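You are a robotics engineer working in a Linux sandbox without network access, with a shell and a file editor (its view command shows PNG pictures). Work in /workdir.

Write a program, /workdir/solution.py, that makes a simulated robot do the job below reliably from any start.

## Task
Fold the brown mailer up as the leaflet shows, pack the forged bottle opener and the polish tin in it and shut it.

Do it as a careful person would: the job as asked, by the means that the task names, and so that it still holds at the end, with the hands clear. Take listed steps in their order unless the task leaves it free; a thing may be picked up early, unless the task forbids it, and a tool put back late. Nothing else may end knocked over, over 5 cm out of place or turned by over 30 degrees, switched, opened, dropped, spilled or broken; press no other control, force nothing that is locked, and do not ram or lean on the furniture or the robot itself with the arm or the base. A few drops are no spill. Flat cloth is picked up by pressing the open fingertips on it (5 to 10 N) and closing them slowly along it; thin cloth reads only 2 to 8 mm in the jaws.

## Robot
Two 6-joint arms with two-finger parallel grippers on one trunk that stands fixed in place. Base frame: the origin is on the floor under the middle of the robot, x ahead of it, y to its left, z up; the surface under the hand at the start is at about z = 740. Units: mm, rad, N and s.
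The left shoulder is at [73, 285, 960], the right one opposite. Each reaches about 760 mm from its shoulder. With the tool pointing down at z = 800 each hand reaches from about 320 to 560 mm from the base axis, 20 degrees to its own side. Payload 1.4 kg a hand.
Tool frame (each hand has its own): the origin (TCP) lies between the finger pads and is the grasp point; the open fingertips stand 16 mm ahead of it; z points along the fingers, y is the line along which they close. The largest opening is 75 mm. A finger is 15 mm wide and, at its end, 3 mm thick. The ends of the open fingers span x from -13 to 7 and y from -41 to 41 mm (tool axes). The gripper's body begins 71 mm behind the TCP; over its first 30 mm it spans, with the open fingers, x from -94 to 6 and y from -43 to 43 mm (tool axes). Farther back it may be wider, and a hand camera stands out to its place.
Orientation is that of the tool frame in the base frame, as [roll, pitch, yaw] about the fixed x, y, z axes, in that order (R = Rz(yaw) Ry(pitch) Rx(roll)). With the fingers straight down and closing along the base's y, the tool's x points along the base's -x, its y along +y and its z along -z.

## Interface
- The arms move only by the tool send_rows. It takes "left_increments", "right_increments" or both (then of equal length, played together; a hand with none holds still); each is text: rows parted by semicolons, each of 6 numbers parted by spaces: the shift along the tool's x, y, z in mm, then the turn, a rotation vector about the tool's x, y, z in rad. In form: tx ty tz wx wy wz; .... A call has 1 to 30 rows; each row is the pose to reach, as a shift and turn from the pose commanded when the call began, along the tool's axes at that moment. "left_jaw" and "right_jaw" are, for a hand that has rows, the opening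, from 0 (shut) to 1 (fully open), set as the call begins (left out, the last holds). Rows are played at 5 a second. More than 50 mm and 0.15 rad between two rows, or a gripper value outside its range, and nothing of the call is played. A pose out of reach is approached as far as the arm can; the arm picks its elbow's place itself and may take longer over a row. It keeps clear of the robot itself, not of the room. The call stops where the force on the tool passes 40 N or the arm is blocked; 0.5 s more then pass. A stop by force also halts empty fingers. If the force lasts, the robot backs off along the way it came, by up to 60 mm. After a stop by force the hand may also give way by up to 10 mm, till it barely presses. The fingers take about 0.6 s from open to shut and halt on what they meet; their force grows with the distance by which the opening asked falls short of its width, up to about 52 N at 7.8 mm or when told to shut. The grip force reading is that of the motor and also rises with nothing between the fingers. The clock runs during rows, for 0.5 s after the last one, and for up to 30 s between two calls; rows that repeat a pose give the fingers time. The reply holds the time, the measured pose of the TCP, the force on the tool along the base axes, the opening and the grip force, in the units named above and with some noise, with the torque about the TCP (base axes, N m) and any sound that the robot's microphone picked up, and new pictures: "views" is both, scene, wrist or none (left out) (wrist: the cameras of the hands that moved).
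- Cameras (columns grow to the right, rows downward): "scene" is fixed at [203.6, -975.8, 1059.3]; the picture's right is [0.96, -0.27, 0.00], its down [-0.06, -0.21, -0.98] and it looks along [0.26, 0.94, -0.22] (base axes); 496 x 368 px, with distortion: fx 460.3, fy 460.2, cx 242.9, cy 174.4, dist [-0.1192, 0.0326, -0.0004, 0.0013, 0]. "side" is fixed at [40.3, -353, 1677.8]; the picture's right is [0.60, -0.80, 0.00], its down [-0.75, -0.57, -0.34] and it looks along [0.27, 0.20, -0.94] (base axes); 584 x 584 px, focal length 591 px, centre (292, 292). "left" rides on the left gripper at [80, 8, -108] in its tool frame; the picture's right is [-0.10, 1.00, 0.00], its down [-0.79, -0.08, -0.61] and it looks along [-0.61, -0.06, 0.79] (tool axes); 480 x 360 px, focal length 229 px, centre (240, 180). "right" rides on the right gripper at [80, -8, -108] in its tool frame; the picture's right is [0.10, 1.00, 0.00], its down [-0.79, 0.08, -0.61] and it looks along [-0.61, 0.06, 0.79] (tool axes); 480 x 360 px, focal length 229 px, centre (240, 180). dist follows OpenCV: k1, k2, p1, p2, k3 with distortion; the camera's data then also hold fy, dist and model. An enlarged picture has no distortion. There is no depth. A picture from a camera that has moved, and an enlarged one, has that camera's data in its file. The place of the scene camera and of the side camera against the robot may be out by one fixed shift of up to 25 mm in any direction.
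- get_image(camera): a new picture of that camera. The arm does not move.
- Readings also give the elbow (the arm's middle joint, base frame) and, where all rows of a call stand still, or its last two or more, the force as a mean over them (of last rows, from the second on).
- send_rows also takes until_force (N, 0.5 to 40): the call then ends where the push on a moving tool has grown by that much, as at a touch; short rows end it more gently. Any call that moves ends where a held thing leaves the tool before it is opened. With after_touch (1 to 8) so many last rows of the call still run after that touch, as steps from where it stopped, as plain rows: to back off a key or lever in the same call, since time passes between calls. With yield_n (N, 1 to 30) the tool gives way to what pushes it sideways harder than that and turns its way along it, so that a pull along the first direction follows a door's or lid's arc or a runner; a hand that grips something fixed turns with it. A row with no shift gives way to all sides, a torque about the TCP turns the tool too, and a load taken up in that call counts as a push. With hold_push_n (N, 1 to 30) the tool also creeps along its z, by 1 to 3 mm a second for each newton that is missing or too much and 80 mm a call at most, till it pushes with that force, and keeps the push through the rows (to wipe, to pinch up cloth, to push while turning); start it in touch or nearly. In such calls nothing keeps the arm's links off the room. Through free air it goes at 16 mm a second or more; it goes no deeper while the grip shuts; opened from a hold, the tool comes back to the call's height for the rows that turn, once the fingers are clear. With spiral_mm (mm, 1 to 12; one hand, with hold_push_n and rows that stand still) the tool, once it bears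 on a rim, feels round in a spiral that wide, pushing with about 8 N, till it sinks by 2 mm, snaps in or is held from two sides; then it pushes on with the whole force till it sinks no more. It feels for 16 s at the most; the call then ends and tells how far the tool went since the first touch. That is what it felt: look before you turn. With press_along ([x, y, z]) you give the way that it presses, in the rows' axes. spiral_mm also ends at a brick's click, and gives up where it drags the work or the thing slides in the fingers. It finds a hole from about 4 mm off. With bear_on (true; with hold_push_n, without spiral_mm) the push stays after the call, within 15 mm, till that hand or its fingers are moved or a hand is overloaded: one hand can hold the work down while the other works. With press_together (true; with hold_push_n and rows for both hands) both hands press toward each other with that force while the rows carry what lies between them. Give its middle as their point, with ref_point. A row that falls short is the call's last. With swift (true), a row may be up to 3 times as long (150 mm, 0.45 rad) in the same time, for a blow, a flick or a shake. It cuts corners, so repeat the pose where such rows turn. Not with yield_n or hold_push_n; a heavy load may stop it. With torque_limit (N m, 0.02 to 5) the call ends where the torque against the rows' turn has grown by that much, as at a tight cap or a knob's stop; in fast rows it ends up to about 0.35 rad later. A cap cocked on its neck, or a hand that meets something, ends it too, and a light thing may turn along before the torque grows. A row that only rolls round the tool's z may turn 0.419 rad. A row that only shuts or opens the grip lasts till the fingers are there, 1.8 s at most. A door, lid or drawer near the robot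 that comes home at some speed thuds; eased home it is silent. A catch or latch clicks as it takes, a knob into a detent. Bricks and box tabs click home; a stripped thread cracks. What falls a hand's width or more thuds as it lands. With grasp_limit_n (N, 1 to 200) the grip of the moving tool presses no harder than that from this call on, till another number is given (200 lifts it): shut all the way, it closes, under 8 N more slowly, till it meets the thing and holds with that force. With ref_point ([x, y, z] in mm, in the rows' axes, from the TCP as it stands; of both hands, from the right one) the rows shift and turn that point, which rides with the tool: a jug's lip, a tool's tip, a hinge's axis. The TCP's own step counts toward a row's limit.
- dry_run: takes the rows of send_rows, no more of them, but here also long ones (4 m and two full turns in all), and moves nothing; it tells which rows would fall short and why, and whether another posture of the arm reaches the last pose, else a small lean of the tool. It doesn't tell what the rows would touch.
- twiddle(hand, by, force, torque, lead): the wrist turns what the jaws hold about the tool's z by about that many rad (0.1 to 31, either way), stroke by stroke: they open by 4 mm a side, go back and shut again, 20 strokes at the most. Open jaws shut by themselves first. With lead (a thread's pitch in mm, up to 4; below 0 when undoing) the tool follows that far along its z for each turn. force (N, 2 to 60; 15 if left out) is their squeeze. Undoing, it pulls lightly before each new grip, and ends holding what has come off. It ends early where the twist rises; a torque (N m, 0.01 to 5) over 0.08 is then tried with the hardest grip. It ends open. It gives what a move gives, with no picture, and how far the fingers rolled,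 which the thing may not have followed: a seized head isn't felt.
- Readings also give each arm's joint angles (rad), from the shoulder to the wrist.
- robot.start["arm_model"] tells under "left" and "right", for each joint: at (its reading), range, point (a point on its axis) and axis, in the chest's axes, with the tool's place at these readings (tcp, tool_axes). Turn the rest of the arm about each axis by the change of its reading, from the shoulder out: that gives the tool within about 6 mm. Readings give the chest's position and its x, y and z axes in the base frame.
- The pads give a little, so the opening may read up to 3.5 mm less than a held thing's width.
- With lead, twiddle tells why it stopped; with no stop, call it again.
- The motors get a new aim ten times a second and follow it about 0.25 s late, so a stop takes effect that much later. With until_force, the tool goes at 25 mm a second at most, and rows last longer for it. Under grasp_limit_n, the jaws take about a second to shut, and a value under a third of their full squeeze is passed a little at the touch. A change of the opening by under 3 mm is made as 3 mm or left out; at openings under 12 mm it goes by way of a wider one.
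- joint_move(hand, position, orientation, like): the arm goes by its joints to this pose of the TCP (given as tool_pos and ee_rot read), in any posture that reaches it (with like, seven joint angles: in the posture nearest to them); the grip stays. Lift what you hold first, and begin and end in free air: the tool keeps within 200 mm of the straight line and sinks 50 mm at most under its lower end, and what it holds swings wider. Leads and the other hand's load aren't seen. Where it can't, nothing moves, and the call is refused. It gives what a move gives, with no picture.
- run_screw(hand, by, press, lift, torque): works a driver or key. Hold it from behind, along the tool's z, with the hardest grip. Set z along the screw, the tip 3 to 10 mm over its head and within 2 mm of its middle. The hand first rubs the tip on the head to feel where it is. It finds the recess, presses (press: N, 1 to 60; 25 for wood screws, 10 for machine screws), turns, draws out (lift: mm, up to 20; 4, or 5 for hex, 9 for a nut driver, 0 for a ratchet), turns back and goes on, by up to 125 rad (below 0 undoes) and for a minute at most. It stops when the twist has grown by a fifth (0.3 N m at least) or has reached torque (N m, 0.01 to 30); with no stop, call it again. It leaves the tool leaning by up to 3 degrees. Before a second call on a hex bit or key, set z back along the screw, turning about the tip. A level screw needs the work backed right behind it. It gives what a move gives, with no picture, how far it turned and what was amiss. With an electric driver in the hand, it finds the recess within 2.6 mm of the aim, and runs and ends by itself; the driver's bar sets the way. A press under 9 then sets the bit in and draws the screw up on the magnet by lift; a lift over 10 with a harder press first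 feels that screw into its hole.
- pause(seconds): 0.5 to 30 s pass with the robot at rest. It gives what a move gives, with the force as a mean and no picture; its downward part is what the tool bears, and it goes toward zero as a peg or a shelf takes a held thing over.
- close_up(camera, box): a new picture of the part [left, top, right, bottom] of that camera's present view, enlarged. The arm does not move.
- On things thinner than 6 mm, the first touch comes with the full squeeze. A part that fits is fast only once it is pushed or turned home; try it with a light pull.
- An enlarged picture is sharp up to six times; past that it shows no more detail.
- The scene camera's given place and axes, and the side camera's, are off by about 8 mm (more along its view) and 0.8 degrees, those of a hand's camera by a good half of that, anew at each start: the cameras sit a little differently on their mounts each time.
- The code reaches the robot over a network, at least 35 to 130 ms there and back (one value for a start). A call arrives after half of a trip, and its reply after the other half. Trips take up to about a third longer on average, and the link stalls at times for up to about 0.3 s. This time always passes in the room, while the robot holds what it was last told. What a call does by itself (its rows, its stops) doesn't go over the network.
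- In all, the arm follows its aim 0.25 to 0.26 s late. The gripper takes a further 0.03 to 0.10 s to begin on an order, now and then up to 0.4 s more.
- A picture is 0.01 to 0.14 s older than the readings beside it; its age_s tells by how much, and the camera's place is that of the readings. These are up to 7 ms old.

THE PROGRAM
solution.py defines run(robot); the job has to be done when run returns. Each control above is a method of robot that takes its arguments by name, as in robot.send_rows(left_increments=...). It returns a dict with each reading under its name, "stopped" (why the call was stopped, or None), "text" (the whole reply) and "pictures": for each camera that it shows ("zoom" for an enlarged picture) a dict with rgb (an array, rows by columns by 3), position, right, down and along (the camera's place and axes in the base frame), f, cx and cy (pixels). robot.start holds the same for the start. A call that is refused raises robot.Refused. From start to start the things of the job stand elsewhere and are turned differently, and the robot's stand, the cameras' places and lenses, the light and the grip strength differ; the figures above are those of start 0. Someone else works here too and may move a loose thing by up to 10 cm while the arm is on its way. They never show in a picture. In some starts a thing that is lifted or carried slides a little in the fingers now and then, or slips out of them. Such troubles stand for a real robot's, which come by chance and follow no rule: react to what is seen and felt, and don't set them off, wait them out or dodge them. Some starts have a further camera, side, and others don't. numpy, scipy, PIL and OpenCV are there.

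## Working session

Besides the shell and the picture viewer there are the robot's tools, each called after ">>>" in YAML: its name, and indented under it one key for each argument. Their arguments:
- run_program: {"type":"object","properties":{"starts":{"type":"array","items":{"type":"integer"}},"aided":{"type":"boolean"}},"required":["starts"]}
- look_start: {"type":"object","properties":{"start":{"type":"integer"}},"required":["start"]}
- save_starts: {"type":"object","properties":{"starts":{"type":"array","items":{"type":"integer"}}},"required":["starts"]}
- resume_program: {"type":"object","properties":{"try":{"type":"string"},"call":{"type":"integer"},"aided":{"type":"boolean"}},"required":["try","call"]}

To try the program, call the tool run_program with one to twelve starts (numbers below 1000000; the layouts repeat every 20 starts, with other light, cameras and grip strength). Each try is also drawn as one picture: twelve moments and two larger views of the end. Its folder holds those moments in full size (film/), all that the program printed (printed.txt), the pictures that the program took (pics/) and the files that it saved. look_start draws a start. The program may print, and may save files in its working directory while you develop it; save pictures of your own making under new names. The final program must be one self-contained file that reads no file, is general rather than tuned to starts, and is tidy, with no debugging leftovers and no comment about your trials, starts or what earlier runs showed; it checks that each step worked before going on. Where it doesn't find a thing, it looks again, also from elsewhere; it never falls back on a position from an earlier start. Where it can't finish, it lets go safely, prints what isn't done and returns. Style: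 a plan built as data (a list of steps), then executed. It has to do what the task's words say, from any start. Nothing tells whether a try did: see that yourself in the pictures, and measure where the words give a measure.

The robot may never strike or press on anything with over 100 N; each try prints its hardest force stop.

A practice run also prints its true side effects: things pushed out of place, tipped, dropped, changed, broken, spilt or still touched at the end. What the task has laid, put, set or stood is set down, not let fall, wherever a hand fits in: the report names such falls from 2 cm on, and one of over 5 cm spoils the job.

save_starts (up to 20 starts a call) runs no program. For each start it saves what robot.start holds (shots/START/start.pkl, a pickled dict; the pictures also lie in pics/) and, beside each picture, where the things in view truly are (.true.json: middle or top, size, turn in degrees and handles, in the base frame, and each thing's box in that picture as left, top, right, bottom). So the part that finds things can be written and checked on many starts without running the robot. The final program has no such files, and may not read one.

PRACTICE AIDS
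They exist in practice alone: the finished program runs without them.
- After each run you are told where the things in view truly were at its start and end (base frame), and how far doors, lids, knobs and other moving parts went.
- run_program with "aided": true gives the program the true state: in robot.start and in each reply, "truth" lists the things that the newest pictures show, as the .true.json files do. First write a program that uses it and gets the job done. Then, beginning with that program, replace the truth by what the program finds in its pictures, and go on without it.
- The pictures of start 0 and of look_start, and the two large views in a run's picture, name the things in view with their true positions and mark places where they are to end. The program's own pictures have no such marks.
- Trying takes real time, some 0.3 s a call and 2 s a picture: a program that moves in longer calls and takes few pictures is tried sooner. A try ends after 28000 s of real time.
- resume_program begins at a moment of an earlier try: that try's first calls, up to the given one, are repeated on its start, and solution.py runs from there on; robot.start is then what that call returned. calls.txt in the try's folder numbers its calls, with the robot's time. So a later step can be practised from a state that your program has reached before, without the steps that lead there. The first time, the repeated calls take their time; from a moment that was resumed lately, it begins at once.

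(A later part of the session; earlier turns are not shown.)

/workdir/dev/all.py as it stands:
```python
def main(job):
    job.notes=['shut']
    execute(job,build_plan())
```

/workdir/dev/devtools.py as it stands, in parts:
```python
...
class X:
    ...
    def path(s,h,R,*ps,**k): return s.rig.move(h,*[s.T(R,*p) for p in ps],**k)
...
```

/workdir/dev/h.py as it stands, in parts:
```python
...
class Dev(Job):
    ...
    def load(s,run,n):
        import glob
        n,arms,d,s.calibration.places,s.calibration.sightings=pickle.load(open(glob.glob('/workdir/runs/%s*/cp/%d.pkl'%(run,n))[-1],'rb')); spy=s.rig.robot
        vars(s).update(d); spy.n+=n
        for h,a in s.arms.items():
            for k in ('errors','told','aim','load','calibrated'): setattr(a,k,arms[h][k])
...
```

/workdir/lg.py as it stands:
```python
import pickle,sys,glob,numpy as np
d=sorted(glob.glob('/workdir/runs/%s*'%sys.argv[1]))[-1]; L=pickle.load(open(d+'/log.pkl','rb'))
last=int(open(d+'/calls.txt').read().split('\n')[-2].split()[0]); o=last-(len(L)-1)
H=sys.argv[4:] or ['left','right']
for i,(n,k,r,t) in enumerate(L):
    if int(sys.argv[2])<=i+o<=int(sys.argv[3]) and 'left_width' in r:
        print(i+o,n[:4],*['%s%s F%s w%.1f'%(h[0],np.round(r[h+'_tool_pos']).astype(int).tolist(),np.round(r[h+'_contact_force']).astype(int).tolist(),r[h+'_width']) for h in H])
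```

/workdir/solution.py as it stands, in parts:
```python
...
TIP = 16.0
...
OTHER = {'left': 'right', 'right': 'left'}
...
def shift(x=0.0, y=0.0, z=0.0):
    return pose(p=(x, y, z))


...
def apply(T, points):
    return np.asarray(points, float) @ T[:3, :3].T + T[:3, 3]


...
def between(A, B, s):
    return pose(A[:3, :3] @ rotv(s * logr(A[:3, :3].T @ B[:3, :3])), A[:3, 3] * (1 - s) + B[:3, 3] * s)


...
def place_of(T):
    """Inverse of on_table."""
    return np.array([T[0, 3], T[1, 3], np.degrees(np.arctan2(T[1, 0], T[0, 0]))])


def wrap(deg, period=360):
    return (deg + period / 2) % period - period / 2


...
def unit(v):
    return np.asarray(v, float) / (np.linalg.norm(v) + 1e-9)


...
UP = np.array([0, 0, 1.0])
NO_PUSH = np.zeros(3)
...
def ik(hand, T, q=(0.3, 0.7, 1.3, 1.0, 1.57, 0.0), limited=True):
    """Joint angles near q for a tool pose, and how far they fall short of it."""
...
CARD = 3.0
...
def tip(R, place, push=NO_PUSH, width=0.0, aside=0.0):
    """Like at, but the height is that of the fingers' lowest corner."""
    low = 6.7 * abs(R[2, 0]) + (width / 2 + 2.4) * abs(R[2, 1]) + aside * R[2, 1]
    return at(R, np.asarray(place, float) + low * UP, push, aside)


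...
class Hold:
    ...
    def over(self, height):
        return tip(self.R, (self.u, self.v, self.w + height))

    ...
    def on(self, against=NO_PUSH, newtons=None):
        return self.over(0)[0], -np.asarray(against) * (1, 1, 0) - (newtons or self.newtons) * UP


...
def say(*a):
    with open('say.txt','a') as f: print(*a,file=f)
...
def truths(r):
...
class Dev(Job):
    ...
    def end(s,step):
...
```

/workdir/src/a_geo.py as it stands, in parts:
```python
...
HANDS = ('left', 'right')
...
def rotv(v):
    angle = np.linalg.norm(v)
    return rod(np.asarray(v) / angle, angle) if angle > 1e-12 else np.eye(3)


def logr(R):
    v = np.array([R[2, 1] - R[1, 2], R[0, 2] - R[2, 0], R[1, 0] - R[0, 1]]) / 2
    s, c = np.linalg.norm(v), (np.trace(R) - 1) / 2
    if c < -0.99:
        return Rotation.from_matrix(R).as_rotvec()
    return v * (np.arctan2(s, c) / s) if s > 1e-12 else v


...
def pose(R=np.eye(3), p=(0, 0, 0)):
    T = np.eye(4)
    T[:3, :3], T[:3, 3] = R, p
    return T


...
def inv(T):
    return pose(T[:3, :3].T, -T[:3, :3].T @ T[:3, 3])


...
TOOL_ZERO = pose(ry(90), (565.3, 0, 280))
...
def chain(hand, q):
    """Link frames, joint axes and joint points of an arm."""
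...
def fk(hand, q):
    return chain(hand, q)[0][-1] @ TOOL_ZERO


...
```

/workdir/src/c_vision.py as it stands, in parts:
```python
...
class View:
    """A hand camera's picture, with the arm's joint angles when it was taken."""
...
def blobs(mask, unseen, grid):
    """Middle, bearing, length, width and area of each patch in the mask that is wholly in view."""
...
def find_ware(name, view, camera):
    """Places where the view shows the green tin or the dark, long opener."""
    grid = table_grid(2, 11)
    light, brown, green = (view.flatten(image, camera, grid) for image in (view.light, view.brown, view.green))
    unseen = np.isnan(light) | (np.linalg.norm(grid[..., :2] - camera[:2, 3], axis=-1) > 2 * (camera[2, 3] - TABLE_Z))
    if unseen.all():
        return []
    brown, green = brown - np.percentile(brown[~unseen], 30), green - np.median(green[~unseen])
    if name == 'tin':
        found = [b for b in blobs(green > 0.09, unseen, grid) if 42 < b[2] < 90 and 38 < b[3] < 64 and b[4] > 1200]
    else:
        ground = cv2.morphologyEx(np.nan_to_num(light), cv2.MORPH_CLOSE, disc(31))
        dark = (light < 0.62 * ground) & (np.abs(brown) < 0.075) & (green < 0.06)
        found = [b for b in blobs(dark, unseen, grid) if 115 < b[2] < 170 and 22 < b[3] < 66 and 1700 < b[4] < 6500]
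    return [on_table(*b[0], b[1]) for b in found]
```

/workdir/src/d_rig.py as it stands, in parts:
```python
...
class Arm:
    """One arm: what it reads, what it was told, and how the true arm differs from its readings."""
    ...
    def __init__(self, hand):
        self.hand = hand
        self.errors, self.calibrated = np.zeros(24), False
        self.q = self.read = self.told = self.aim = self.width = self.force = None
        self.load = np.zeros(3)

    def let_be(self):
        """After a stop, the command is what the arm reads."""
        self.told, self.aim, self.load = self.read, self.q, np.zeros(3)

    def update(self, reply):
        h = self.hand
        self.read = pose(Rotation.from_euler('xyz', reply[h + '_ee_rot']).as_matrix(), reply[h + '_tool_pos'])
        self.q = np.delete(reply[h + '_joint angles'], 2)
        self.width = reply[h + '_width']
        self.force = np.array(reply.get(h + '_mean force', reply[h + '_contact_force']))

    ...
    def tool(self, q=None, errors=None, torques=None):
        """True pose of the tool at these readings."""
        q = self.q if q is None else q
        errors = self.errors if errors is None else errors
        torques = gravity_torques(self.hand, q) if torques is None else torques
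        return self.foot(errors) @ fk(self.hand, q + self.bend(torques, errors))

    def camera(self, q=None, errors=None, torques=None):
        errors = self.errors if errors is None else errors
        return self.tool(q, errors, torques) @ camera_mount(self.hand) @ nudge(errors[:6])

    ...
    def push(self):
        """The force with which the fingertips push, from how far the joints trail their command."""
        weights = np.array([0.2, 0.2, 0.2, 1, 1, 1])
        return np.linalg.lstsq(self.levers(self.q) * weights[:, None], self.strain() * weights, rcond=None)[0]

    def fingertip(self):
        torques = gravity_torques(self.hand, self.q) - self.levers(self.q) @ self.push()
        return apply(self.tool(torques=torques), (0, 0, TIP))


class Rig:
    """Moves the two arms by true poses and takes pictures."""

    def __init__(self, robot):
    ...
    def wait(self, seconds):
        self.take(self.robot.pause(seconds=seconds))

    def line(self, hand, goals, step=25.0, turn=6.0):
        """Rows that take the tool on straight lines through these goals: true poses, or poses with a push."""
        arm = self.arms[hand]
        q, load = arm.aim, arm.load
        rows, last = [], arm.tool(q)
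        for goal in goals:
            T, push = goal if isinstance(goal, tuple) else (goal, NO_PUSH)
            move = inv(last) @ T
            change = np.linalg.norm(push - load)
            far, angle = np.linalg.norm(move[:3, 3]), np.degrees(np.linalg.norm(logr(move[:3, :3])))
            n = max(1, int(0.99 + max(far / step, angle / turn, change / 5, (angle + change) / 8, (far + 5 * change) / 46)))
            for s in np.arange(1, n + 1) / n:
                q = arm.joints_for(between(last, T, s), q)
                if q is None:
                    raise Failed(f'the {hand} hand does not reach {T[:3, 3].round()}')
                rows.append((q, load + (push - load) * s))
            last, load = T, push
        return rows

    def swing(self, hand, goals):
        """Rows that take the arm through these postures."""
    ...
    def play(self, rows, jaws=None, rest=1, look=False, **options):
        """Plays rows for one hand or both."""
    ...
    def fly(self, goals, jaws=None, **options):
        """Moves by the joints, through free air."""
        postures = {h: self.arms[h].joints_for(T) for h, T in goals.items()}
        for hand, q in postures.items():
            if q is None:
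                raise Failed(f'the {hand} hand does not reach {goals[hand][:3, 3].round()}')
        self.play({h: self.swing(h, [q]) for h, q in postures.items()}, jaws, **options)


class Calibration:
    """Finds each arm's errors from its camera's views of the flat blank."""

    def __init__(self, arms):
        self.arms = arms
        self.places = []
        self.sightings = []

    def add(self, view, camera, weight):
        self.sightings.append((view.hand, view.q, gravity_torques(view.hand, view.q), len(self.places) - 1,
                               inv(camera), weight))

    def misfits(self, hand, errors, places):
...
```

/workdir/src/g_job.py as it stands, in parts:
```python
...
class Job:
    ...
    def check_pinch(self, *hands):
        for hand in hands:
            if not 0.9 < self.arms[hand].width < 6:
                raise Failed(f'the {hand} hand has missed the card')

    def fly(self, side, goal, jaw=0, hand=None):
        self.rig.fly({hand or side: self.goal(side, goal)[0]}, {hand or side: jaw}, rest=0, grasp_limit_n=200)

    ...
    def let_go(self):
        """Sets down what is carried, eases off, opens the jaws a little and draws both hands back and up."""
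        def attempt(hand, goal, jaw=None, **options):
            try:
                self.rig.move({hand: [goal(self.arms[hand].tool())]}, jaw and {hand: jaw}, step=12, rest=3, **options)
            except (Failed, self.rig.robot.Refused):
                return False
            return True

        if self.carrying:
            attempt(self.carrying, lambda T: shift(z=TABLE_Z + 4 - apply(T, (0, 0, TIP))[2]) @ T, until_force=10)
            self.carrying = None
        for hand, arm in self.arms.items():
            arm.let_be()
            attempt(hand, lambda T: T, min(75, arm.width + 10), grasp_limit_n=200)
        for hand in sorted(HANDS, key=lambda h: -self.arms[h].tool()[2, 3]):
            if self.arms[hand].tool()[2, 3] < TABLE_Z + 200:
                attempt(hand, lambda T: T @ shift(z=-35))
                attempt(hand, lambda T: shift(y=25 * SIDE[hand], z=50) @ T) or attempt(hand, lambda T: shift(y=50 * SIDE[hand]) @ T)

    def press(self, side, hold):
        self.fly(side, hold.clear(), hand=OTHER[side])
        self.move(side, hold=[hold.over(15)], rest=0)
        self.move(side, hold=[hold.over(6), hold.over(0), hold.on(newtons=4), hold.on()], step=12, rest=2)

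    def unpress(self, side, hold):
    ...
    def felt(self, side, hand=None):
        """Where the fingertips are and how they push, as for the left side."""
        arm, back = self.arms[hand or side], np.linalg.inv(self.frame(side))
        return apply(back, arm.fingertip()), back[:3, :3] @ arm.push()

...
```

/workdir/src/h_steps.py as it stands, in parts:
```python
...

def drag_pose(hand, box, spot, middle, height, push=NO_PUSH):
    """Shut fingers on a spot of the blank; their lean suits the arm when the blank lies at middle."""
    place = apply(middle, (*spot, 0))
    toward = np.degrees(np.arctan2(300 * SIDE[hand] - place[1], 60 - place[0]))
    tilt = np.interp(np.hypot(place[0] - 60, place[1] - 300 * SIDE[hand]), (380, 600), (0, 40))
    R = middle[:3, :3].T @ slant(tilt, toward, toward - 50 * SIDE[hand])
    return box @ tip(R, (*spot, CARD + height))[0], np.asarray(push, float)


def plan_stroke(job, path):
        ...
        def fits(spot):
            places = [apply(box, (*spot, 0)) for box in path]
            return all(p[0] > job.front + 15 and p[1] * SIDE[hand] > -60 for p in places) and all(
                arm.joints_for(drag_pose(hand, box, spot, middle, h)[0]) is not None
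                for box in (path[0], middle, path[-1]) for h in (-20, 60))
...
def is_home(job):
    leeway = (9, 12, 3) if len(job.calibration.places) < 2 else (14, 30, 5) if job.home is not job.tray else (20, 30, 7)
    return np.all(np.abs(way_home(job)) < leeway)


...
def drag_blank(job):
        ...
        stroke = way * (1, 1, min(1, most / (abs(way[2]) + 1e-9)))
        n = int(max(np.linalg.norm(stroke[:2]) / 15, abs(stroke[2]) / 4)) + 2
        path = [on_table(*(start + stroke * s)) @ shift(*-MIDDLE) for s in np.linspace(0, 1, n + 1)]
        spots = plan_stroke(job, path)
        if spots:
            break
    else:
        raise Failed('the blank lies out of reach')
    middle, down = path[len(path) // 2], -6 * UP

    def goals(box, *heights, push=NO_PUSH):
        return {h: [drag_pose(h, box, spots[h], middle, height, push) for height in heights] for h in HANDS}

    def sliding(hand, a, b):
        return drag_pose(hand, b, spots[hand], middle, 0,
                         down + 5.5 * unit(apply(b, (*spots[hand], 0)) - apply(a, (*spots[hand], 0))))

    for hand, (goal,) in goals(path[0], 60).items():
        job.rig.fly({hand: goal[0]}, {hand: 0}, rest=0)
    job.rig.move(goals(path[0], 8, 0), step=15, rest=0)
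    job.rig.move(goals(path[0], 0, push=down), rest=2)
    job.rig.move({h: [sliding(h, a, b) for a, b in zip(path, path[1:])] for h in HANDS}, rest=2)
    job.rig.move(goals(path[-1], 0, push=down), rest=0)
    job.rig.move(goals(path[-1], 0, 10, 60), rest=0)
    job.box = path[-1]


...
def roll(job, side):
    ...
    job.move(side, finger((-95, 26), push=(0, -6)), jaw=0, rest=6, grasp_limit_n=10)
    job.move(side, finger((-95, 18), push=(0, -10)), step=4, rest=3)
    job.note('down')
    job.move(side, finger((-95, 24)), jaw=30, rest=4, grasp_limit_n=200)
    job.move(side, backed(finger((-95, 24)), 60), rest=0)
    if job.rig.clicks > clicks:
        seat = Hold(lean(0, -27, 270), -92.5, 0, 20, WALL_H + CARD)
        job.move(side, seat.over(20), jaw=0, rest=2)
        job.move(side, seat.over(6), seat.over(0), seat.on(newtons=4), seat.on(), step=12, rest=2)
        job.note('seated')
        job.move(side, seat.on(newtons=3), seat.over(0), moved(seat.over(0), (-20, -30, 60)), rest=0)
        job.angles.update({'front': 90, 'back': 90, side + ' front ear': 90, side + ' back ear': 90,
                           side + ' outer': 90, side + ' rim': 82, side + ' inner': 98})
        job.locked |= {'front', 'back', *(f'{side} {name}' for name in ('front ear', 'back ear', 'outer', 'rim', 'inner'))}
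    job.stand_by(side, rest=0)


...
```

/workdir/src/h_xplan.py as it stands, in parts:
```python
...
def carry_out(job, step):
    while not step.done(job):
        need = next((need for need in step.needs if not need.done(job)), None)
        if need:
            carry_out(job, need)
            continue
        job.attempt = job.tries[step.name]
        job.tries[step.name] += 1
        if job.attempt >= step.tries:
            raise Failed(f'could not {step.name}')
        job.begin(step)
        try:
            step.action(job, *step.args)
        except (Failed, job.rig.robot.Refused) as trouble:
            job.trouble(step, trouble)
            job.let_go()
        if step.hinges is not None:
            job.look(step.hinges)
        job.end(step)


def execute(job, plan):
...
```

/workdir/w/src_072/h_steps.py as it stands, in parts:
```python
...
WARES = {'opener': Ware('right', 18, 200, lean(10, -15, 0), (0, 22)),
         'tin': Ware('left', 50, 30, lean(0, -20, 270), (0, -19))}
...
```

```bash
cd /workdir && cat w/q.py; cat > w/s1.py <<'EOF'
exec(open('w/q.py').read())
L=pickle.load(open('runs/%s/log.pkl'%sys.argv[1],'rb'))
A={h:Arm(h) for h in HANDS}
for h,a in A.items(): a.update(L[0][2]); a.let_be()
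for i,(n,k,r,tag) in enumerate(L):
    if 'left_width' not in r: continue
    out=[]
    for h,a in A.items():
        a.update(r)
        if h+'_increments' in k:
            x=np.array(k[h+'_increments'].split(';')[-1].split(),float); a.told=a.told@pose(rotv(x[3:]),x[:3])
        if r.get('stopped'): a.let_be()
        frames,axes,points=chain(h,a.q); p=(frames[-1]@TOOL_ZERO)[:3,3]
        tau=-(np.cross(axes,p-points)/1000@a.force+axes@np.array(r[h+'_moment']))
        est=fk(h,a.q+tau/a.STIFFNESS)
        d=est[:3,3]-a.told[:3,3]; e=np.degrees(logr(est[:3,:3]@a.told[:3,:3].T))
        out+=[h[0],d,e,'lag',a.told[:3,3]-a.read[:3,3]]
    if i in eval(sys.argv[2]): print(i,*out,'STOP' if r.get('stopped') else '')
EOF
python3 w/s1.py 080_start14 "[0,1,2,5,12,13,14,15,16,22,30,50,51,52,53,54,55,100,150,176,177,181,184,186,208,209,210,214,217,250,290,296,297,298,299,304]"
```

```text
import runpy,pickle,sys,numpy as np
G=runpy.run_path('/workdir/solution.py'); globals().update({k:v for k,v in G.items() if not k.startswith('__')})
exec(open('/workdir/dev/clear.py').read())
ARM={h:Arm(h) for h in HANDS}
for h,a in ARM.items(): a.q=np.array([0.3,0.7,1.3,1.0,1.57,0.0])
def qq(h,X,g,side='left'):
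    B=on_table(X,0,-90); T=B@g[0] if side=='left' else B@MIRROR_U@g[0]@MIRROR_Y
    t,short=ik(h,T,ARM[h].q,False); q=t-ARM[h].bend(gravity_torques(h,t),ARM[h].errors)
    return q,(joint_room(q) if short<.3 else -9)
def both_gap(X,gl,gr,wl=0,wr=0):
    a,b=qq('left',X,gl),qq('right',X,gr); A,Bq=spheres('left',a[0],wl),spheres('right',b[0],wr)
    return round(gap(A,Bq)),round(a[1],2),round(b[1],2),round(min(plate_gap(A),plate_gap(Bq)))
0 l [ 2.2 -2.6 -0.3] [-0.6 -0.4  0.2] lag [0. 0. 0.] r [-2.2 -0.   1. ] [0.  0.4 0.1] lag [0. 0. 0.] 
1 l [-8.5  1.8 -0.7] [0.7 1.7 0.3] lag [1.6 0.4 0. ] r [-1.6 -0.9 -0.2] [-0.2  0.7 -0.1] lag [-0.5  0.5  0.5] 
2 l [11.4 -8.  -0.3] [-1.8 -3.  -0.5] lag [ 1.6 -0.6  0.7] r [6.5 5.1 2.4] [ 0.9 -1.8 -0. ] lag [ 0.4 -1.3 -2.3] 
5 l [-5.9  3.5 -2.9] [ 0.6  1.4 -0.6] lag [ 1.  -1.1  0.8] r [-2.2 -1.1  0.1] [-0.3  0.5  0. ] lag [ 0.2  0.1 -0.2] 
12 l [ 5.8 -9.5 -0. ] [-2.1 -1.7  0. ] lag [ 0.9  0.6 -0.7] r [-0.   0.9 -0. ] [ 0.6 -0.1  0.1] lag [-0.5  0.4 -0.9] 
13 l [ 2.5 -4.4 -0.7] [-1.  -0.7 -0.1] lag [-0.5 -0.2 -2.8] r [7.5 3.6 0.4] [ 0.8 -1.7  0.4] lag [-2.3  1.  -2.4] 
14 l [ 4.9 -4.  -0.1] [-0.8 -1.  -0.3] lag [0. 0. 0.] r [12.2  5.7 -0. ] [ 1.3 -2.6  0.5] lag [0. 0. 0.] STOP
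15 l [ 6.2 -3.2 -0.9] [-0.7 -1.2 -0.2] lag [-0.8 -0.4  0.3] r [ 5.7  4.2 -0.3] [ 1.1 -1.1  0.2] lag [ 0.1 -0.5  0.1] 
16 l [ 6.2 -3.1 -0.8] [-0.7 -1.2 -0.2] lag [-0.9 -0.4  0.3] r [-11.3  -2.6  -0.5] [-0.2  2.3 -0.2] lag [ 1.7 -1.1 -0.3] 
22 l [ 8.8 -6.8 -1. ] [-2.2 -1.9 -0.6] lag [ 0.7 -1.9  0.5] r [-4.3  1.8  1. ] [ 0.7  1.3 -0.2] lag [ 1.3 -0.1 -0.5] 
30 l [ 9.  -3.9 -0.5] [-0.9 -2.2 -0.4] lag [-0.7  1.1  1.4] r [6.2 3.3 0.2] [ 1.4 -1.6 -0.2] lag [ 1.7 -0.1  0.7] 
50 l [-4.3 -0.2 -1.8] [-0.4  1.3  0. ] lag [-0.9 -1.3  1.8] r [-11.2   3.3   0.9] [1.9 3.3 0.3] lag [  7.6 -33.  -45.6] 
51 l [-3.1  1.6 -2.5] [0.2 1.1 0.2] lag [-0.8 -1.3  1.9] r [-2.6  2.4  3.5] [1.5 1.2 0. ] lag [0.8 0.3 1. ] 
52 l [-3.8  1.7 -2.9] [0.3 1.1 0. ] lag [-0.5 -1.3  1.9] r [-5.7  0.9  0.3] [ 0.6  1.4 -0.3] lag [ 2.3 -0.5 -0.8] 
53 l [-4.4  1.1 -2.5] [0.1 1.3 0.1] lag [-0.4 -1.4  2. ] r [20.2  3.1 -1.4] [ 1.  -4.  -1.1] lag [-4.7 -0.9  0.5] 
54 l [-0.8  0.6 -2.3] [-0.1  0.3 -0.2] lag [-0.4 -1.4  2. ] r [7.5 5.1 1.2] [ 1.1 -2.3 -0.9] lag [ 2.3 -2.4 -2.5] 
55 l [-1.5  1.6 -2.4] [ 0.2  0.5 -0. ] lag [-0.4 -1.4  2. ] r [-8.4  0.1 -3. ] [0.4 2.  0. ] lag [  7.3 -32.8 -45.1] 
100 l [ 4.  -1.4 -0.3] [ 0.1 -1.1 -0.1] lag [  5.  -17.2   1.7] r [ 2.6  3.2 -0.2] [ 1.  -0.5 -0. ] lag [-27.6 -27.7 -22.3] 
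150 l [ 2.7 -2.4 -1.1] [-0.9 -0.8  0.2] lag [-12.    6.4  -7.6] r [1.9 5.6 0.9] [ 1.6 -0.2 -0.1] lag [-12.4  -9.6  -8.9] 
176 l [1.1 1.  0.9] [-0.2 -0.2  0.1] lag [ 0.2 -1.6 -0.1] r [-7.6  0.7 -2. ] [0.8 1.9 0.1] lag [ -3.4 -16.1 -11.4] 
177 l [ 9.8 -1.9  2. ] [-1.2 -2.3  0.6] lag [ 0.5 -2.4 -0.6] r [-3.5  1.  -1.7] [ 0.9  1.  -0.1] lag [ -3.3 -16.2 -11.4] 
181 l [-4.6  2.4 -0.7] [ 0.5  1.  -0.3] lag [ 2.1 -2.1  0.2] r [-11.2   2.   -1.5] [ 1.6  2.7 -0.2] lag [ -1.8 -20.  -13.9] 
184 l [-1.7 -0.8  0.9] [-0.2 -0.  -0.1] lag [1.1 0.7 0.1] r [-5.2  2.4 -0.4] [ 1.   1.3 -0.2] lag [ 2.2 -2.3  1.2] 
186 l [-5.9  1.4 -1.8] [0.3 2.  0.4] lag [-1.1 -0.7  0.7] r [-5.9  1.1 -2.1] [ 0.3  1.9 -0.3] lag [ 0.4 -1.   1.1] 
208 l [-0.2 -0.  -3.3] [ 0.1 -0.  -0.1] lag [0.4 0.9 3.6] r [11.6  4.4 -2.5] [ 0.5 -2.7  0. ] lag [ 0.8 -1.5 -0.2] 
209 l [-4.1 -1.9  0.9] [-0.7  1.   0.1] lag [0. 0. 0.] r [-24.3 -23.5 -29.1] [-7.9  3.3  1.9] lag [0. 0. 0.] STOP
210 l [-4.4  0.2 -0.4] [-0.1  1.2  0.2] lag [-0.2 -0.8  0.1] r [-10.4  -5.2  -3.9] [-1.5  2.   0.3] lag [-0.3  0.3 -0.5] 
214 l [ 6.5 -0.3  1.2] [-0.3 -1.7 -0.2] lag [-1.1 -0.  -0.2] r [-8.2  2.1 -1.9] [-2.2  1.9  0.3] lag [ 1.1 -1.6  1.4] 
217 l [ 6.1 -0.2  0.9] [-0.3 -1.6 -0.2] lag [-1.2 -0.  -0.2] r [-10.3  -7.5  -6.3] [-2.   1.3  0.9] lag [ -1.8  -9.9 -11.9] 
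250 l [-0.2  2.3 -0.3] [ 0.4 -0.2 -0.1] lag [ 0.3 -1.1 -1.1] r [ 5.4 -1.  -0.9] [ 0.1 -2.5 -0.1] lag [-37.8 -17.5 -27.2] 
290 l [-5.1 -0.3 -2. ] [0.2 1.3 0.4] lag [-0.6  0.3  1.3] r [-1.3 -3.2  6.7] [-2.1  0.3  0.7] lag [ 0.3  2.6 -7. ] 
296 l [-3.3 -1.7 -1.1] [-0.3  0.8  0.3] lag [-0.5  0.3  1.2] r [ 5.4 10.6 -0.4] [ 0.9 -2.5  1.2] lag [7.7 3.5 9.5] 
297 l [ 0.4  1.4 -1.8] [ 0.6 -0.2  0.1] lag [-0.5  0.3  1.2] r [-3.1 -3.8 -9.2] [-1.4  0.4  0.8] lag [5.8 7.9 3.4] 
298 l [-2.8 -0.9 -1.2] [-0.1  0.7  0.3] lag [-0.5  0.4  1.2] r [ -8.9 -12.  -16.1] [-3.2  1.2  0.4] lag [ 0.5  6.2 -4.7] 
299 l [ 1.  -1.5  0.5] [-0.5 -0.3 -0.4] lag [0. 0. 0.] r [-8.1 -9.2 -6.5] [-1.9  1.9 -0.2] lag [0. 0. 0.] STOP
304 l [7.  0.2 0.5] [ 0.1 -1.6 -0.1] lag [-0.6  0.1  0.9] r [-8.2  3.3 -1.2] [ 0.2  2.6 -0.2] lag [-1.1 -1.5  0.4] 
```

```bash
cd /workdir && cat > w/s2.py <<'EOF'
exec(open('w/q.py').read())
L=pickle.load(open('runs/%s/log.pkl'%sys.argv[1],'rb'))
A={h:Arm(h) for h in HANDS}
for h,a in A.items(): a.update(L[0][2]); a.let_be()
for i,(n,k,r,tag) in enumerate(L):
    if 'left_width' not in r: continue
    out=[]
    for h,a in A.items():
        a.update(r)
        if h+'_increments' in k:
            x=np.array(k[h+'_increments'].split(';')[-1].split(),float); a.told=a.told@pose(rotv(x[3:]),x[:3])
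        if r.get('stopped'): a.let_be()
        d=inv(a.read)@a.told
        out+=[h[0],d[:3,3].round().astype(int),np.degrees(logr(d[:3,:3])).round(1),'F',a.force.round().astype(int)]
    if i in eval(sys.argv[2]): print(i,*out,'STOP' if r.get('stopped') else '',tag[-12:])
EOF
python3 w/s2.py 080_start14 "[214,229,230,231,243,244,245,262,263,264,265,266,267,268,269,270,283,284,285,286,287,288,289,290,291,292,293,294,295,296,297,298]"
```

```text
214 l [ 1 -1  0] [ 0.1  0.2 -0.3] F [-2  0 -1] r [ 0 -1 -2] [-1.  -2.1  0.7] F [2 0 1]  t_ear l look
229 l [-1  0 -2] [ 0.2 -0.4  0.2] F [1 0 0] r [2 0 0] [-0.9 -2.   0.6] F [2 0 1]  t_ear l look
230 l [-2  3  1] [-0.1  0.1 -0.1] F [-5  0  1] r [2 0 0] [-0.9 -2.   0.6] F [ 0 -1  1]  _front_ear r
231 l [0 1 3] [ 0.1  0.2 -0.2] F [0 0 2] r [2 0 0] [-0.9 -2.   0.6] F [1 0 0]  _front_ear r
243 l [ 0 -2  0] [ 0.  -0.2  0.2] F [ 0  0 -2] r [ 0 -1 -1] [-1.2 -2.1  0.7] F [2 0 0]  _front_ear r
244 l [-3  0  1] [ 0.1 -0.1  0.2] F [2 0 0] r [ 0 -1 -1] [-1.2 -2.1  0.7] F [1 0 0]  t_ear r look
245 l [-3  0  1] [ 0.1 -0.1  0.2] F [2 0 0] r [-3  2 -6] [-1.7  0.3  1.3] F [2 1 2]  l_first_side
262 l [ 1 -1  0] [0.  0.4 0.2] F [1 0 0] r [ 43 -20 -12] [ 2.1 10.6 -5.2] F [ 2  1 18]  l_first_side
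263 l [-2 -1 -1] [-0.2 -0.3 -0.3] F [ 1  0 -2] r [ 43 -20 -12] [ 2.1 10.6 -5.2] F [ 2  1 18]  l_first_side
264 l [0 0 0] [ 0.2 -0.1  0.2] F [4 2 1] r [ 43 -20 -12] [ 2.1 10.7 -5.2] F [ 2  2 17]  l_first_side
265 l [0 0 0] [ 0.1 -0.1  0.2] F [1 0 1] r [-1  0 -2] [-0.8  1.3  0.5] F [-1 -1  2]  l_first_side
266 l [0 0 0] [ 0.1 -0.1  0.2] F [1 0 0] r [-3  3 -2] [-0.7  0.8  1.5] F [0 0 0]  l_first_side
267 l [0 0 0] [ 0.1 -0.1  0.2] F [1 0 0] r [-7  5 -2] [-1.   0.   2.4] F [ 0 -1 -3]  l_first_side
268 l [0 0 0] [ 0.1 -0.1  0.2] F [1 0 0] r [-1  1  1] [-0.9 -2.2  0.5] F [ 1  0 -1]  st_side look
269 l [-2  0  2] [ 0.1 -0.4 -0.2] F [-3  4  1] r [-1  1  1] [-0.9 -2.2  0.5] F [ 1  0 -1]  _second_side
270 l [ 1 -1  1] [ 0.1 -0.2  0. ] F [-3  2  3] r [-1  1  1] [-0.9 -2.2  0.5] F [2 0 1]  _second_side
283 l [27 32  1] [-6.7  5.5  2.2] F [-1  2 26] r [-6  4 -5] [-1.6 -0.1  1.6] F [ 2  2 -2]  _second_side
284 l [27 32  1] [-6.7  5.6  2.2] F [-2  2 26] r [-7  3 -3] [-1.6  0.2  1.6] F [-3 -2  0]  _second_side
285 l [27 32  1] [-6.8  5.6  2.2] F [-1  2 26] r [ 29 -12   0] [ 1.3  6.9 -0.5] F [-2  2 28]  _second_side
286 l [27 32  1] [-6.7  5.6  2.2] F [-2  3 26] r [-6  5 -2] [-1.6  0.1  1.7] F [3 3 0]  _second_side
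287 l [27 32  1] [-6.7  5.6  2.2] F [-2  2 27] r [-2  0  0] [-1.1 -2.3  0.5] F [-2  2 -3]  _second_side
288 l [ 1 -1  0] [ 0.  -0.3 -0.1] F [ 0  0 -1] r [-1  1  1] [-1.2 -2.3  0.5] F [ 0  0 -2]  _second_side
289 l [ 0 -1 -1] [ 0.3 -0.  -0.1] F [ 2  0 -1] r [-1  1  1] [-1.2 -2.3  0.5] F [0 0 0]  nd_side look
290 l [ 0 -1 -1] [ 0.3 -0.  -0.1] F [2 0 0] r [-1  4  6] [-1.3 -0.9  1.5] F [0 0 0]  pack o
291 l [ 0 -1 -1] [ 0.3 -0.  -0.1] F [1 0 0] r [-2  4  3] [-1.3 -1.   1. ] F [-4 -1  0]  pack o
292 l [ 0 -1 -1] [ 0.3 -0.  -0.1] F [1 0 0] r [-3  6  4] [-1.5 -1.   1. ] F [-1  0  1]  pack o
293 l [ 0 -1 -1] [ 0.3 -0.  -0.1] F [1 0 0] r [-3  6  4] [-1.5 -1.   1.3] F [0 0 1]  pack o
294 l [ 0 -1 -1] [ 0.3 -0.  -0.1] F [2 0 0] r [-5  2  3] [-0.8 -1.5  1.4] F [ 1  0 -5]  pack o
295 l [ 0 -1 -1] [ 0.3 -0.  -0.1] F [ 0  0 -1] r [-7 -4  0] [ 0.5 -2.3  0.7] F [-1  0 -2]  pack o
296 l [ 0 -1 -1] [ 0.3 -0.  -0.1] F [1 0 0] r [ -5 -10  -6] [ 0.9 -2.   1.2] F [-3 -4 -2]  pack o
297 l [ 0 -1 -1] [ 0.3 -0.  -0.1] F [ 0 -1  0] r [-8 -6  0] [ 0.9 -2.3  0.9] F [-4 -3 12]  pack o
298 l [ 0 -1 -1] [ 0.3 -0.  -0.1] F [1 0 0] r [-5  1  6] [-1.3 -2.6  1. ] F [-7 -1 30]  pack o
```

```bash
cd /workdir && cat dev/mock.py; python3 lg.py 080_start6 312 324; grep -E "crease_front |ear [lr] #" runs/080_start6/say.txt | cut -c1-160
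```

```text
"""Kinematic stand-in for the robot: lints a dev program for reach and clearances."""
import sys,pickle,glob,runpy,os,numpy as np
from scipy.spatial.transform import Rotation
G=runpy.run_path('/workdir/solution.py'); globals().update({k:v for k,v in G.items() if not k.startswith('__')})
exec(open('/workdir/dev/clear.py').read())
Dev.felt=lambda s,side,hand=None:(np.zeros(3),np.array([20.,0,0]))
class Mock:
    is_mock=True
    class Refused(Exception): pass
    def __init__(s,r):
        s.q={h:np.delete(r[h+'_joint angles'],2) for h in HANDS}; s.T={h:fk(h,s.q[h]) for h in HANDS}; s.w={h:r[h+'_width'] for h in HANDS}; s.n=0; s.t=0; s.start=s.reply(); s.job=None
    def reply(s):
        r={'stopped':None,'text':'click','pictures':{},'t':s.t}
        for h in HANDS:
            r.update({h+'_tool_pos':s.T[h][:3,3],h+'_ee_rot':Rotation.from_matrix(s.T[h][:3,:3]).as_euler('xyz'),h+'_joint angles':np.insert(s.q[h],2,0),h+'_width':s.w[h],h+'_contact_force':[0,0,0],h+'_finger_force':0})
        return r
    def send_rows(s,**k):
        s.n+=1; rows={h:[np.array(x.split(),float) for x in k[h+'_increments'].split(';')] for h in HANDS if h+'_increments' in k}
        T0=dict(s.T); worst={}; job=s.job; f=sys._getframe()
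        while f and f.f_code.co_name!='play': f=f.f_back
        plan,first=f.f_locals['rows'],0; names=[]
        while f:
            if 'solution' in f.f_code.co_filename: names.append('%s:%d'%(f.f_code.co_name,f.f_lineno))
            f=f.f_back
        for h in rows:
            if h+'_jaw' in k: s.w[h]=max(2.2,k[h+'_jaw']*75)
        for i in range(len(next(iter(rows.values())))):
            s.t+=.2; C={}
            for h in rows:
                T=T0[h]@pose(rotv(rows[h][i][3:]),rows[h][i][:3]); d=inv(s.T[h])@T
                if np.linalg.norm(d[:3,3])>50 or np.linalg.norm(logr(d[:3,:3]))>.15: print(s.n,'ROW TOO LONG',h,i)
                s.T[h]=T; q,e=ik(h,T,s.q[h]); s.q[h]=plan[h][first+i][0]
                if e>1 or joint_room(q)<0.03: worst['reach '+h]=-round(e)
                if job.box is not None and not getattr(job,'blind',0):
                    c=clear(inv(job.box)@job.arms[h].tool(s.q[h]),s.w[h],job.angles,tips=False)
                    if c[0]<2 and c[1]!='finger': key='%s %s/%s'%(h[0],c[1],c[2]); worst[key]=min(worst.get(key,99),c[0])
            S={h:spheres(h,ik(h,s.T[h],s.q[h])[0],s.w[h]) for h in HANDS}
            for name,d in [('arms',gap(S['left'],S['right']))]+[('plate '+h,plate_gap(S[h])) for h in rows]:
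                if d<(26 if name=='arms' else 15): worst[name]=min(worst.get(name,99),round(d))
        s.t+=.6
        for key,v in worst.items():
            K=(' '.join(n for n in names[::-1] if n.split(':')[0] not in('play','move','fly','do','main','run','move_both','fly_both','slide')),key.replace('left ','L').replace('right ','R')); FOUND.setdefault(K,{})[CASE]=v
        return s.reply()
    def __getattr__(s,n): return lambda **k:s.reply()

FOUND={}
r=pickle.load(open('/workdir/shots/0/start.pkl','rb'))
os.makedirs('/tmp/m',exist_ok=True); os.chdir('/tmp/m')
only=sys.argv[1].split(',') if len(sys.argv)>1 and sys.argv[1] else None
CASES=eval(sys.argv[2]) if len(sys.argv)>2 else [(278,390,-18,0,0),(305,410,18,0,0),(290,400,0,25,6),(290,400,0,-25,-6)]
for CASE,(x0,far,dx,dy,dyaw) in enumerate(CASES):
    m=Mock(r); job=Dev(m); m.job=job; job.mock=True; job.tray=on_table(far,0,-90); job.home=on_table(x0,0,-90); job.front=x0-130; job.box=job.home
    FOUND_=dict(FOUND); job.blind=1; job.stand_by(*HANDS); job.blind=0; FOUND.clear(); FOUND.update(FOUND_)
    for step in build_plan():
        if step.action in (calibrate,locate,park,drag_blank,pack): continue
        job.box=on_table((far if job.angles['back']>20 else x0)+dx,dy,-90+dyaw)
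        skip=only and not any(o in step.action.__name__ for o in only); job.blind=skip; before=dict(FOUND)
        try: step.action(job,*step.args)
        except Failed as e:
            import traceback; FOUND.setdefault((' '.join(f'{f.name}:{f.lineno}' for f in traceback.extract_tb(e.__traceback__)[1:-3]),'FAILED '+str(e)[:40]),{})[CASE]=0
            if step.action is lift_side_flap: job.angles.update({step.args[0]+' rim':5,step.args[0]+' inner':22})
        job.look()
        if step.action is crease_rim: job.angles.update({step.args[0]+' rim':20,step.args[0]+' inner':25})
        if step.action is raise_back: job.angles['back']=42
        if skip: FOUND.clear(); FOUND.update(before)
last=None
for (where,key),v in FOUND.items():
    print('' if where==last else '\n'+where,'|',key,','.join('%d'%v[c] if c in v else '.' for c in range(len(CASES))),end=''); last=where
print()
312 send l[325, 214, 962] F[3, 0, 0] w75.0 r[320, -256, 956] F[0, -1, 0] w75.0
313 send l[325, 214, 962] F[3, 2, 0] w75.0 r[405, -121, 866] F[-4, -2, 0] w43.9
314 send l[325, 214, 962] F[1, 0, 0] w75.0 r[425, -122, 800] F[-3, -2, 0] w43.9
315 send l[325, 214, 962] F[1, -1, 0] w75.0 r[425, -121, 800] F[-2, 0, 0] w2.1
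316 send l[325, 214, 962] F[1, 0, 0] w75.0 r[382, -119, 766] F[5, 1, 18] w2.1
317 send l[368, 216, 817] F[0, 0, 1] w0.0 r[381, -118, 766] F[5, 1, 18] w2.1
318 send l[367, 205, 772] F[1, 1, 3] w0.0 r[381, -118, 765] F[5, 0, 18] w2.1
319 send l[366, 67, 828] F[-2, 3, 0] w0.0 r[381, -120, 765] F[4, 0, 19] w2.1
320 send l[366, 85, 827] F[2, 1, 2] w39.8 r[381, -120, 764] F[3, 1, 19] w2.1
321 send l[367, 80, 811] F[-6, 9, 33] w39.1 r[381, -120, 764] F[7, 1, 16] w2.3
322 send l[371, 76, 817] F[-3, 1, 16] w29.9 r[386, -118, 770] F[2, 2, 4] w2.1
323 send l[371, 79, 817] F[-3, 3, 18] w39.6 r[386, -119, 769] F[1, 1, 6] w2.1
324 send l[371, 79, 817] F[-3, 3, 16] w39.6 r[386, -120, 769] F[0, 0, 4] w12.2
OK  lift_back_ear l #0 n=215 t=463 0.83 [306.   6. -90.] err [0.8 0.5 0.2] Lback ear 23/20
OK  crease_back_ear l #0 n=227 t=497 0.87 [306.   6. -90.] err [ 0.7 -0.1 -0.1] Lback ear 93/94
OK  lift_back_ear r #0 n=240 t=525 0.84 [308.   5. -90.] err [ 1.4 -0.8  0.1] Rback ear 22/20
OK  crease_back_ear r #0 n=252 t=560 0.87 [307.   5. -90.] err [ 0.6 -0.2 -0.1] Rback ear 92/91
OK  crease_front #0 n=282 t=655 0.71 [378. -16. -92.] err [-0.3 -1.1 -0.1] front 84/82 back 37/36
OK  crease_front_ear l #0 n=297 t=703 0.83 [377. -15. -91.] err [-0.5 -0.8 -0.1] Lfront ear 96/96
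OK  crease_front_ear r #0 n=312 t=751 0.81 [376. -15. -92.] err [-0.1 -0.1  0.3] Rfront ear 96/95
```

```bash
cd /workdir && cp -r src w/src_080 && python3 - <<'EOF'
import re
def sub(f,a,b,n=1):
    s=open(f).read(); assert s.count(a)>=1,(f,a); 
    if n==1: assert s.count(a)==1,(f,a,s.count(a))
    open(f,'w').write(s.replace(a,b))
f='src/d_rig.py'
sub(f,"""        self.load = np.zeros(3)

    def let_be(self):
        \"\"\"After a stop, the command is what the arm reads.\"\"\"
        self.told, self.aim, self.load = self.read, self.q, np.zeros(3)
""","""        self.load, self.rests, self.trim = NO_PUSH, 0, 0.0

    def let_be(self):
        \"\"\"After a stop, the command is about what the arm reads.\"\"\"
        self.told, self.aim, self.load, self.rests = self.read, self.q, NO_PUSH, 0

    def hang_free(self):
        \"\"\"In free air the arm is where it was told but for friction, which keeps the record of its command true.\"\"\"
        self.rests, self.trim = min(self.rests + 1, 12), 0.0
        self.told = between(self.told, self.read, 1 / self.rests)
        self.aim = ik(self.hand, self.told, self.q)[0]
""")
sub(f,"""        return apply(self.tool(torques=torques), (0, 0, TIP))
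""","""        return apply(self.tool(torques=torques), (0, 0, TIP))

    def lag(self):
        \"\"\"How far the fingertips are from their goal.\"\"\"
        return apply(self.tool(self.aim), (0, 0, TIP)) - self.fingertip()
""")
sub(f,"""            move = inv(last) @ T
""","""            T = shift(z=arm.trim) @ T
            move = inv(last) @ T
""")
sub(f,"""        self.play({h: self.swing(h, [q]) for h, q in postures.items()}, jaws, **options)
""","""        self.play({h: self.swing(h, [q]) for h, q in postures.items()}, jaws, **options)
        for hand in goals:
            self.arms[hand].hang_free()

    def bear(self, goals, *newtons, **options):
        \"\"\"Presses down at these poses, harder and harder. Till the next flight, goals shift by the height felt.\"\"\"
        for force in newtons:
            self.move({h: [(T, NO_PUSH if self.arms[h].load.any() else -force * UP), (T, -force * UP)][self.arms[h].load.any():]
                       for h, T in goals.items()}, step=8, rest=2, **options)
            self.feel(*goals)

    def feel(self, *hands):
        for hand in hands:
            self.arms[hand].trim -= self.arms[hand].lag()[2]
""")
s=open(f).read()
a=s.index("            self.move({h: [(T, NO_PUSH if"); b=s.index("            self.feel(*goals)")
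s=s[:a]+"            self.move({h: [(T, -force * UP)] for h, T in goals.items()}, step=6, rest=2, **options)\n"+s[b:]
open(f,'w').write(s)

f='src/g_job.py'
sub(f,"""        for hand in hands:
            if not 0.9 < self.arms[hand].width < 6:
""","""        self.rig.still_jaws(*hands)
        for hand in hands:
            if not 0.9 < self.arms[hand].width < 6:
""")
sub('src/d_rig.py',"""    def line(self, hand""","""    def still_jaws(self, *hands):
        \"\"\"Waits till these hands' fingers have come to rest.\"\"\"
        for _ in range(6):
            before = [self.arms[hand].width for hand in hands]
            self.wait(0.5)
            if np.allclose(before, [self.arms[hand].width for hand in hands], atol=0.6):
                return

    def line(self, hand""")
sub(f,"""            arm.let_be()
            attempt(hand, lambda T: T, min(75, arm.width + 10), grasp_limit_n=200)
""","""            arm.trim = 0.0
            attempt(hand, lambda T: T)
            attempt(hand, lambda T: T, min(75, arm.width + 10), grasp_limit_n=200)
""")
sub(f,"""        self.move(side, hold=[hold.over(15)], rest=0)
        self.move(side, hold=[hold.over(6), hold.over(0), hold.on(newtons=4), hold.on()], step=12, rest=2)
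""","""        self.move(side, hold=[hold.over(8)], rest=0)
        self.rig.bear({OTHER[side]: self.goal(side, hold.over(0))[0]}, 5, 12)
        self.move(side, hold=[hold.on()])
""")
f='src/h_steps.py'
sub(f,"""    middle, down = path[len(path) // 2], -6 * UP

    def goals(box, *heights, push=NO_PUSH):
        return {h: [drag_pose(h, box, spots[h], middle, height, push) for height in heights] for h in HANDS}

    def sliding(hand, a, b):
        return drag_pose(hand, b, spots[hand], middle, 0,
                         down + 5.5 * unit(apply(b, (*spots[hand], 0)) - apply(a, (*spots[hand], 0))))

    for hand, (goal,) in goals(path[0], 60).items():
        job.rig.fly({hand: goal[0]}, {hand: 0}, rest=0)
    job.rig.move(goals(path[0], 8, 0), step=15, rest=0)
    job.rig.move(goals(path[0], 0, push=down), rest=2)
    job.rig.move({h: [sliding(h, a, b) for a, b in zip(path, path[1:])] for h in HANDS}, rest=2)
    job.rig.move(goals(path[-1], 0, push=down), rest=0)
    job.rig.move(goals(path[-1], 0, 10, 60), rest=0)
    job.box = path[-1]
""","""    rig, middle, newtons = job.rig, path[len(path) // 2], 10
    leads = {hand: np.zeros(3) for hand in HANDS}

    def poses(box, height=0):
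        return {h: drag_pose(h, box, spots[h], middle, height) for h in HANDS}

    def sliding(hand, i):
        before, T = poses(path[i - 1])[hand], poses(path[i])[hand]
        return shift(*leads[hand]) @ T, newtons * (0.4 * unit(T[:3, 3] - before[:3, 3]) - UP)

    for hand, T in poses(path[0], 60).items():
        rig.fly({hand: T}, {hand: 0}, rest=0, grasp_limit_n=200)
    rig.move({h: [T] for h, T in poses(path[0], 8).items()}, rest=0)
    rig.bear(poses(path[0]), 5, newtons)
    for part in [*np.array_split(range(1, n + 1), 1 + n // 4), [n], [n]]:
        rig.move({h: [sliding(h, i) for i in part] for h in HANDS}, rest=1)
        rig.feel(*HANDS)
        say('    lag', *[np.r_[job.arms[h].lag()[:2] - leads[h][:2], job.arms[h].trim, job.arms[h].push()].round() for h in HANDS])
        for hand, arm in job.arms.items():
            leads[hand] = np.clip(arm.lag(), -15, 15) * (1, 1, 0)
    ends = {h: shift(*-arm.lag()) @ arm.tool(arm.aim) for h, arm in job.arms.items()}
    rig.move({h: [(shift(z=-job.arms[h].trim) @ T, -newtons * UP), shift(z=-job.arms[h].trim) @ T, poses(path[-1], 60)[h]]
              for h, T in ends.items()}, rest=0)
    job.box = path[-1]
""")
sub(f,"def drag_pose(hand, box, spot, middle, height, push=NO_PUSH):","def drag_pose(hand, box, spot, middle, height):")
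sub(f,"    return box @ tip(R, (*spot, CARD + height))[0], np.asarray(push, float)","    return box @ tip(R, (*spot, CARD + height))[0]")
sub(f,"drag_pose(hand, box, spot, middle, h)[0]","drag_pose(hand, box, spot, middle, h)")
sub(f,"leeway = (9, 12, 3) if len(job.calibration.places) < 2 else (14, 30, 5) if","leeway = (10, 20, 4.5) if len(job.calibration.places) < 2 else (14, 30, 6) if")
sub(f,"""        job.move(side, seat.over(6), seat.over(0), seat.on(newtons=4), seat.on(), step=12, rest=2)
""","""        job.rig.bear({side: job.goal(side, seat.over(0))[0]}, 5, 12)
        job.move(side, seat.on(), rest=2)
""")
f='src/h_xplan.py'
sub(f,"""        job.end(step)
""","""        job.end(step)
    del job.tries[step.name]
""")
f='src/c_vision.py'
sub(f,"""        dark = (light < 0.62 * ground) & (np.abs(brown) < 0.075) & (green < 0.06)
        found = [b for b in blobs(dark, unseen, grid) if 115 < b[2] < 170 and 22 < b[3] < 66 and 1700 < b[4] < 6500]
""","""        for ratio in (0.62, 0.68, 0.74, 0.55, 0.8):
            dark = (light < ratio * ground) & (np.abs(brown) < 0.075) & (green < 0.06)
            found = [b for b in blobs(dark, unseen, grid) if 120 < b[2] < 160 and 25 < b[3] < 60 and 2000 < b[4] < 5500]
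            if found:
                break
""")
EOF
./mk.sh dev/all.py; cat > w/t4.py <<'EOF'
# ware finder against truth on all wrist pictures of some runs
import runpy,pickle,sys,glob,time,numpy as np,cv2
G=runpy.run_path('/workdir/solution.py'); globals().update({k:v for k,v in G.items() if not k.startswith('__')})
for d in sorted(sum((glob.glob('/workdir/runs/%s*'%a) for a in sys.argv[1:]),[])):
    L=pickle.load(open(d+'/log.pkl','rb')); K=pickle.load(open(d+'/looks.pkl','rb')); A={h:Arm(h) for h in HANDS}; T={}; print(d[-12:],end=' ')
    for i,(n,k,r,tag) in enumerate(L):
        if not r.get('pictures') or not K: continue
        T.update(truths(r))
        if not any(t in tag for t in('locate','park','pack')) and i%5: continue
        E=([x for x in K if x[0]<=i] or K[:1])[-1][5]
        for name,ware in WARES.items():
            h=ware.hand
            if h not in r['pictures'] or name not in T: continue
            a=A[h]; a.errors=E[h]; a.calibrated=True; a.update(r); F=find_ware(name,View(a,r['pictures'][h]),a.camera())
            for f in F: print('%d%s%s'%(i,name[0],np.r_[f[:2,3]-T[name]['centre'][:2],wrap(place_of(f)[2]-T[name]['yaw'],180)*(name=='opener')].round().astype(int)),end=' ')
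            if not F and any(t+' '+name[0] in tag for t in('park','pack')): print('%d%s-'%(i,name[0]),end=' ')
    print()
EOF
python3 w/t4.py 080 073 074_start6 | sed 's/\[ */[/g;s/  */ /g' | cut -c1-1100
```

```text
s/073_start3 5t[6 3 0] 8o[-7 -1 1] 9o[1 -2 0] 10o[-7 -3 1] 11o[1 -3 0] 12o[-5 -3 1] 13o[3 -3 0] 14o[-6 -3 1] 15o[1 -3 0] 16o[-7 -2 1] 17o[3 -2 0] 18o[-5 -4 1] 19o[1 -3 0] 20o[-7 -3 1] 21o[2 -3 0] 22o[-7 -2 1] 23o[2 -3 0] 24o[-8 -3 1] 25o[1 -2 0] 26o[-7 -2 1] 27o[1 -3 0] 28o[-7 0 1] 29o[1 -2 0] 30o[-6 -3 1] 31o[2 -3 0] 32o[-7 -3 1] 33o[-1 -3 0] 34o[-7 -3 1] 35o[0 -2 0] 36o[-7 -2 1] 37o[1 -2 0] 38o[-8 -2 1] 39o[-2 -2 0] 40o[-7 -3 1] 
s/074_start6 0o[1 7 3] 8o[0 7 -1] 10t[0 9 0] 19o[5 8 1] 28o[6 5 0] 190o[-11 209 -57] 230o[321 274 58] 
/080_start14 0o[-11 5 -1] 0t[-7 4 0] 8o[-12 3 -1] 9t[-8 3 0] 290o[-12 1 -1] 304o- 305o- 306o- 307o- 308o- 309o- 310o- 313o- 314o- 315o- 316o- 317o- 318o- 319o- 322o- 323o- 324o[0 106 -72] 325o- 326o- 327o- 328o[-11 -91 -84] 331o- 
s/080_start2 0o[-338 -121 65] 5o[2 7 -4] 9o[-1 1 0] 10t[3 3 0] 11o[2 3 0] 20o[1 1 0] 225o[-106 189 -35] 
s/080_start6 0o[-2 5 2] 8o[-1 6 -1] 10t[0 9 0] 140o[0 17 -8] 215o[-235 83 -58] 240o[-227 81 -57] 330o[-1 10 -3] 
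s/080_start8 0t[6 0 0] 5o[-1 0 0] 8o[-3 -5 5] 10t[5 -2 0] 11o[-1 0 1] 12o[-4 -6 5] 13o[-1 0 1] 14o[-3 -5 5] 15o[1 0 1] 16o[-3 -5 5] 17o[-1 0 1] 18o[-2 -6 5] 21o[1 0 1] 22o[-1 -6 5] 23o[0 0 1] 24o[-2 -5 5] 25o[0 0 1] 26o[-2 -6 5] 27o[-1 0 1] 28o[-3 -5 5] 31o[1 -1 1] 32o[-4 -6 5] 33o[1 -1 1] 34o[-4 -7 4] 35o[1 -1 1] 36o[-3 -6 5] 37o[0 0 1] 38o[-3 -5 5] 41o[0 0 1] 42o[-3 -6 4] 43o[1 0 1] 44o[-3 -5 5] 45o[0 0 1] 46o[-3 -6 5] 47o[0 -1 1] 48o[-3 -5 5] 51o[0 0 1] 52o[-5 -5 5] 53o[2 0 1] 54o[-2 -6 5] 55o[0 0 1] 56o[-3 -6 5] 57o[0 -1 1] 58o[-3 -6 5] 61o[0 -1 1] 62o[-3 -6 5] 63o[0 0 1] 64o[-4 -5 5] 65o[-1 0 1] 66o[-3 -5 5] 67o[0 0 1] 68o[-3 -6 4] 
```

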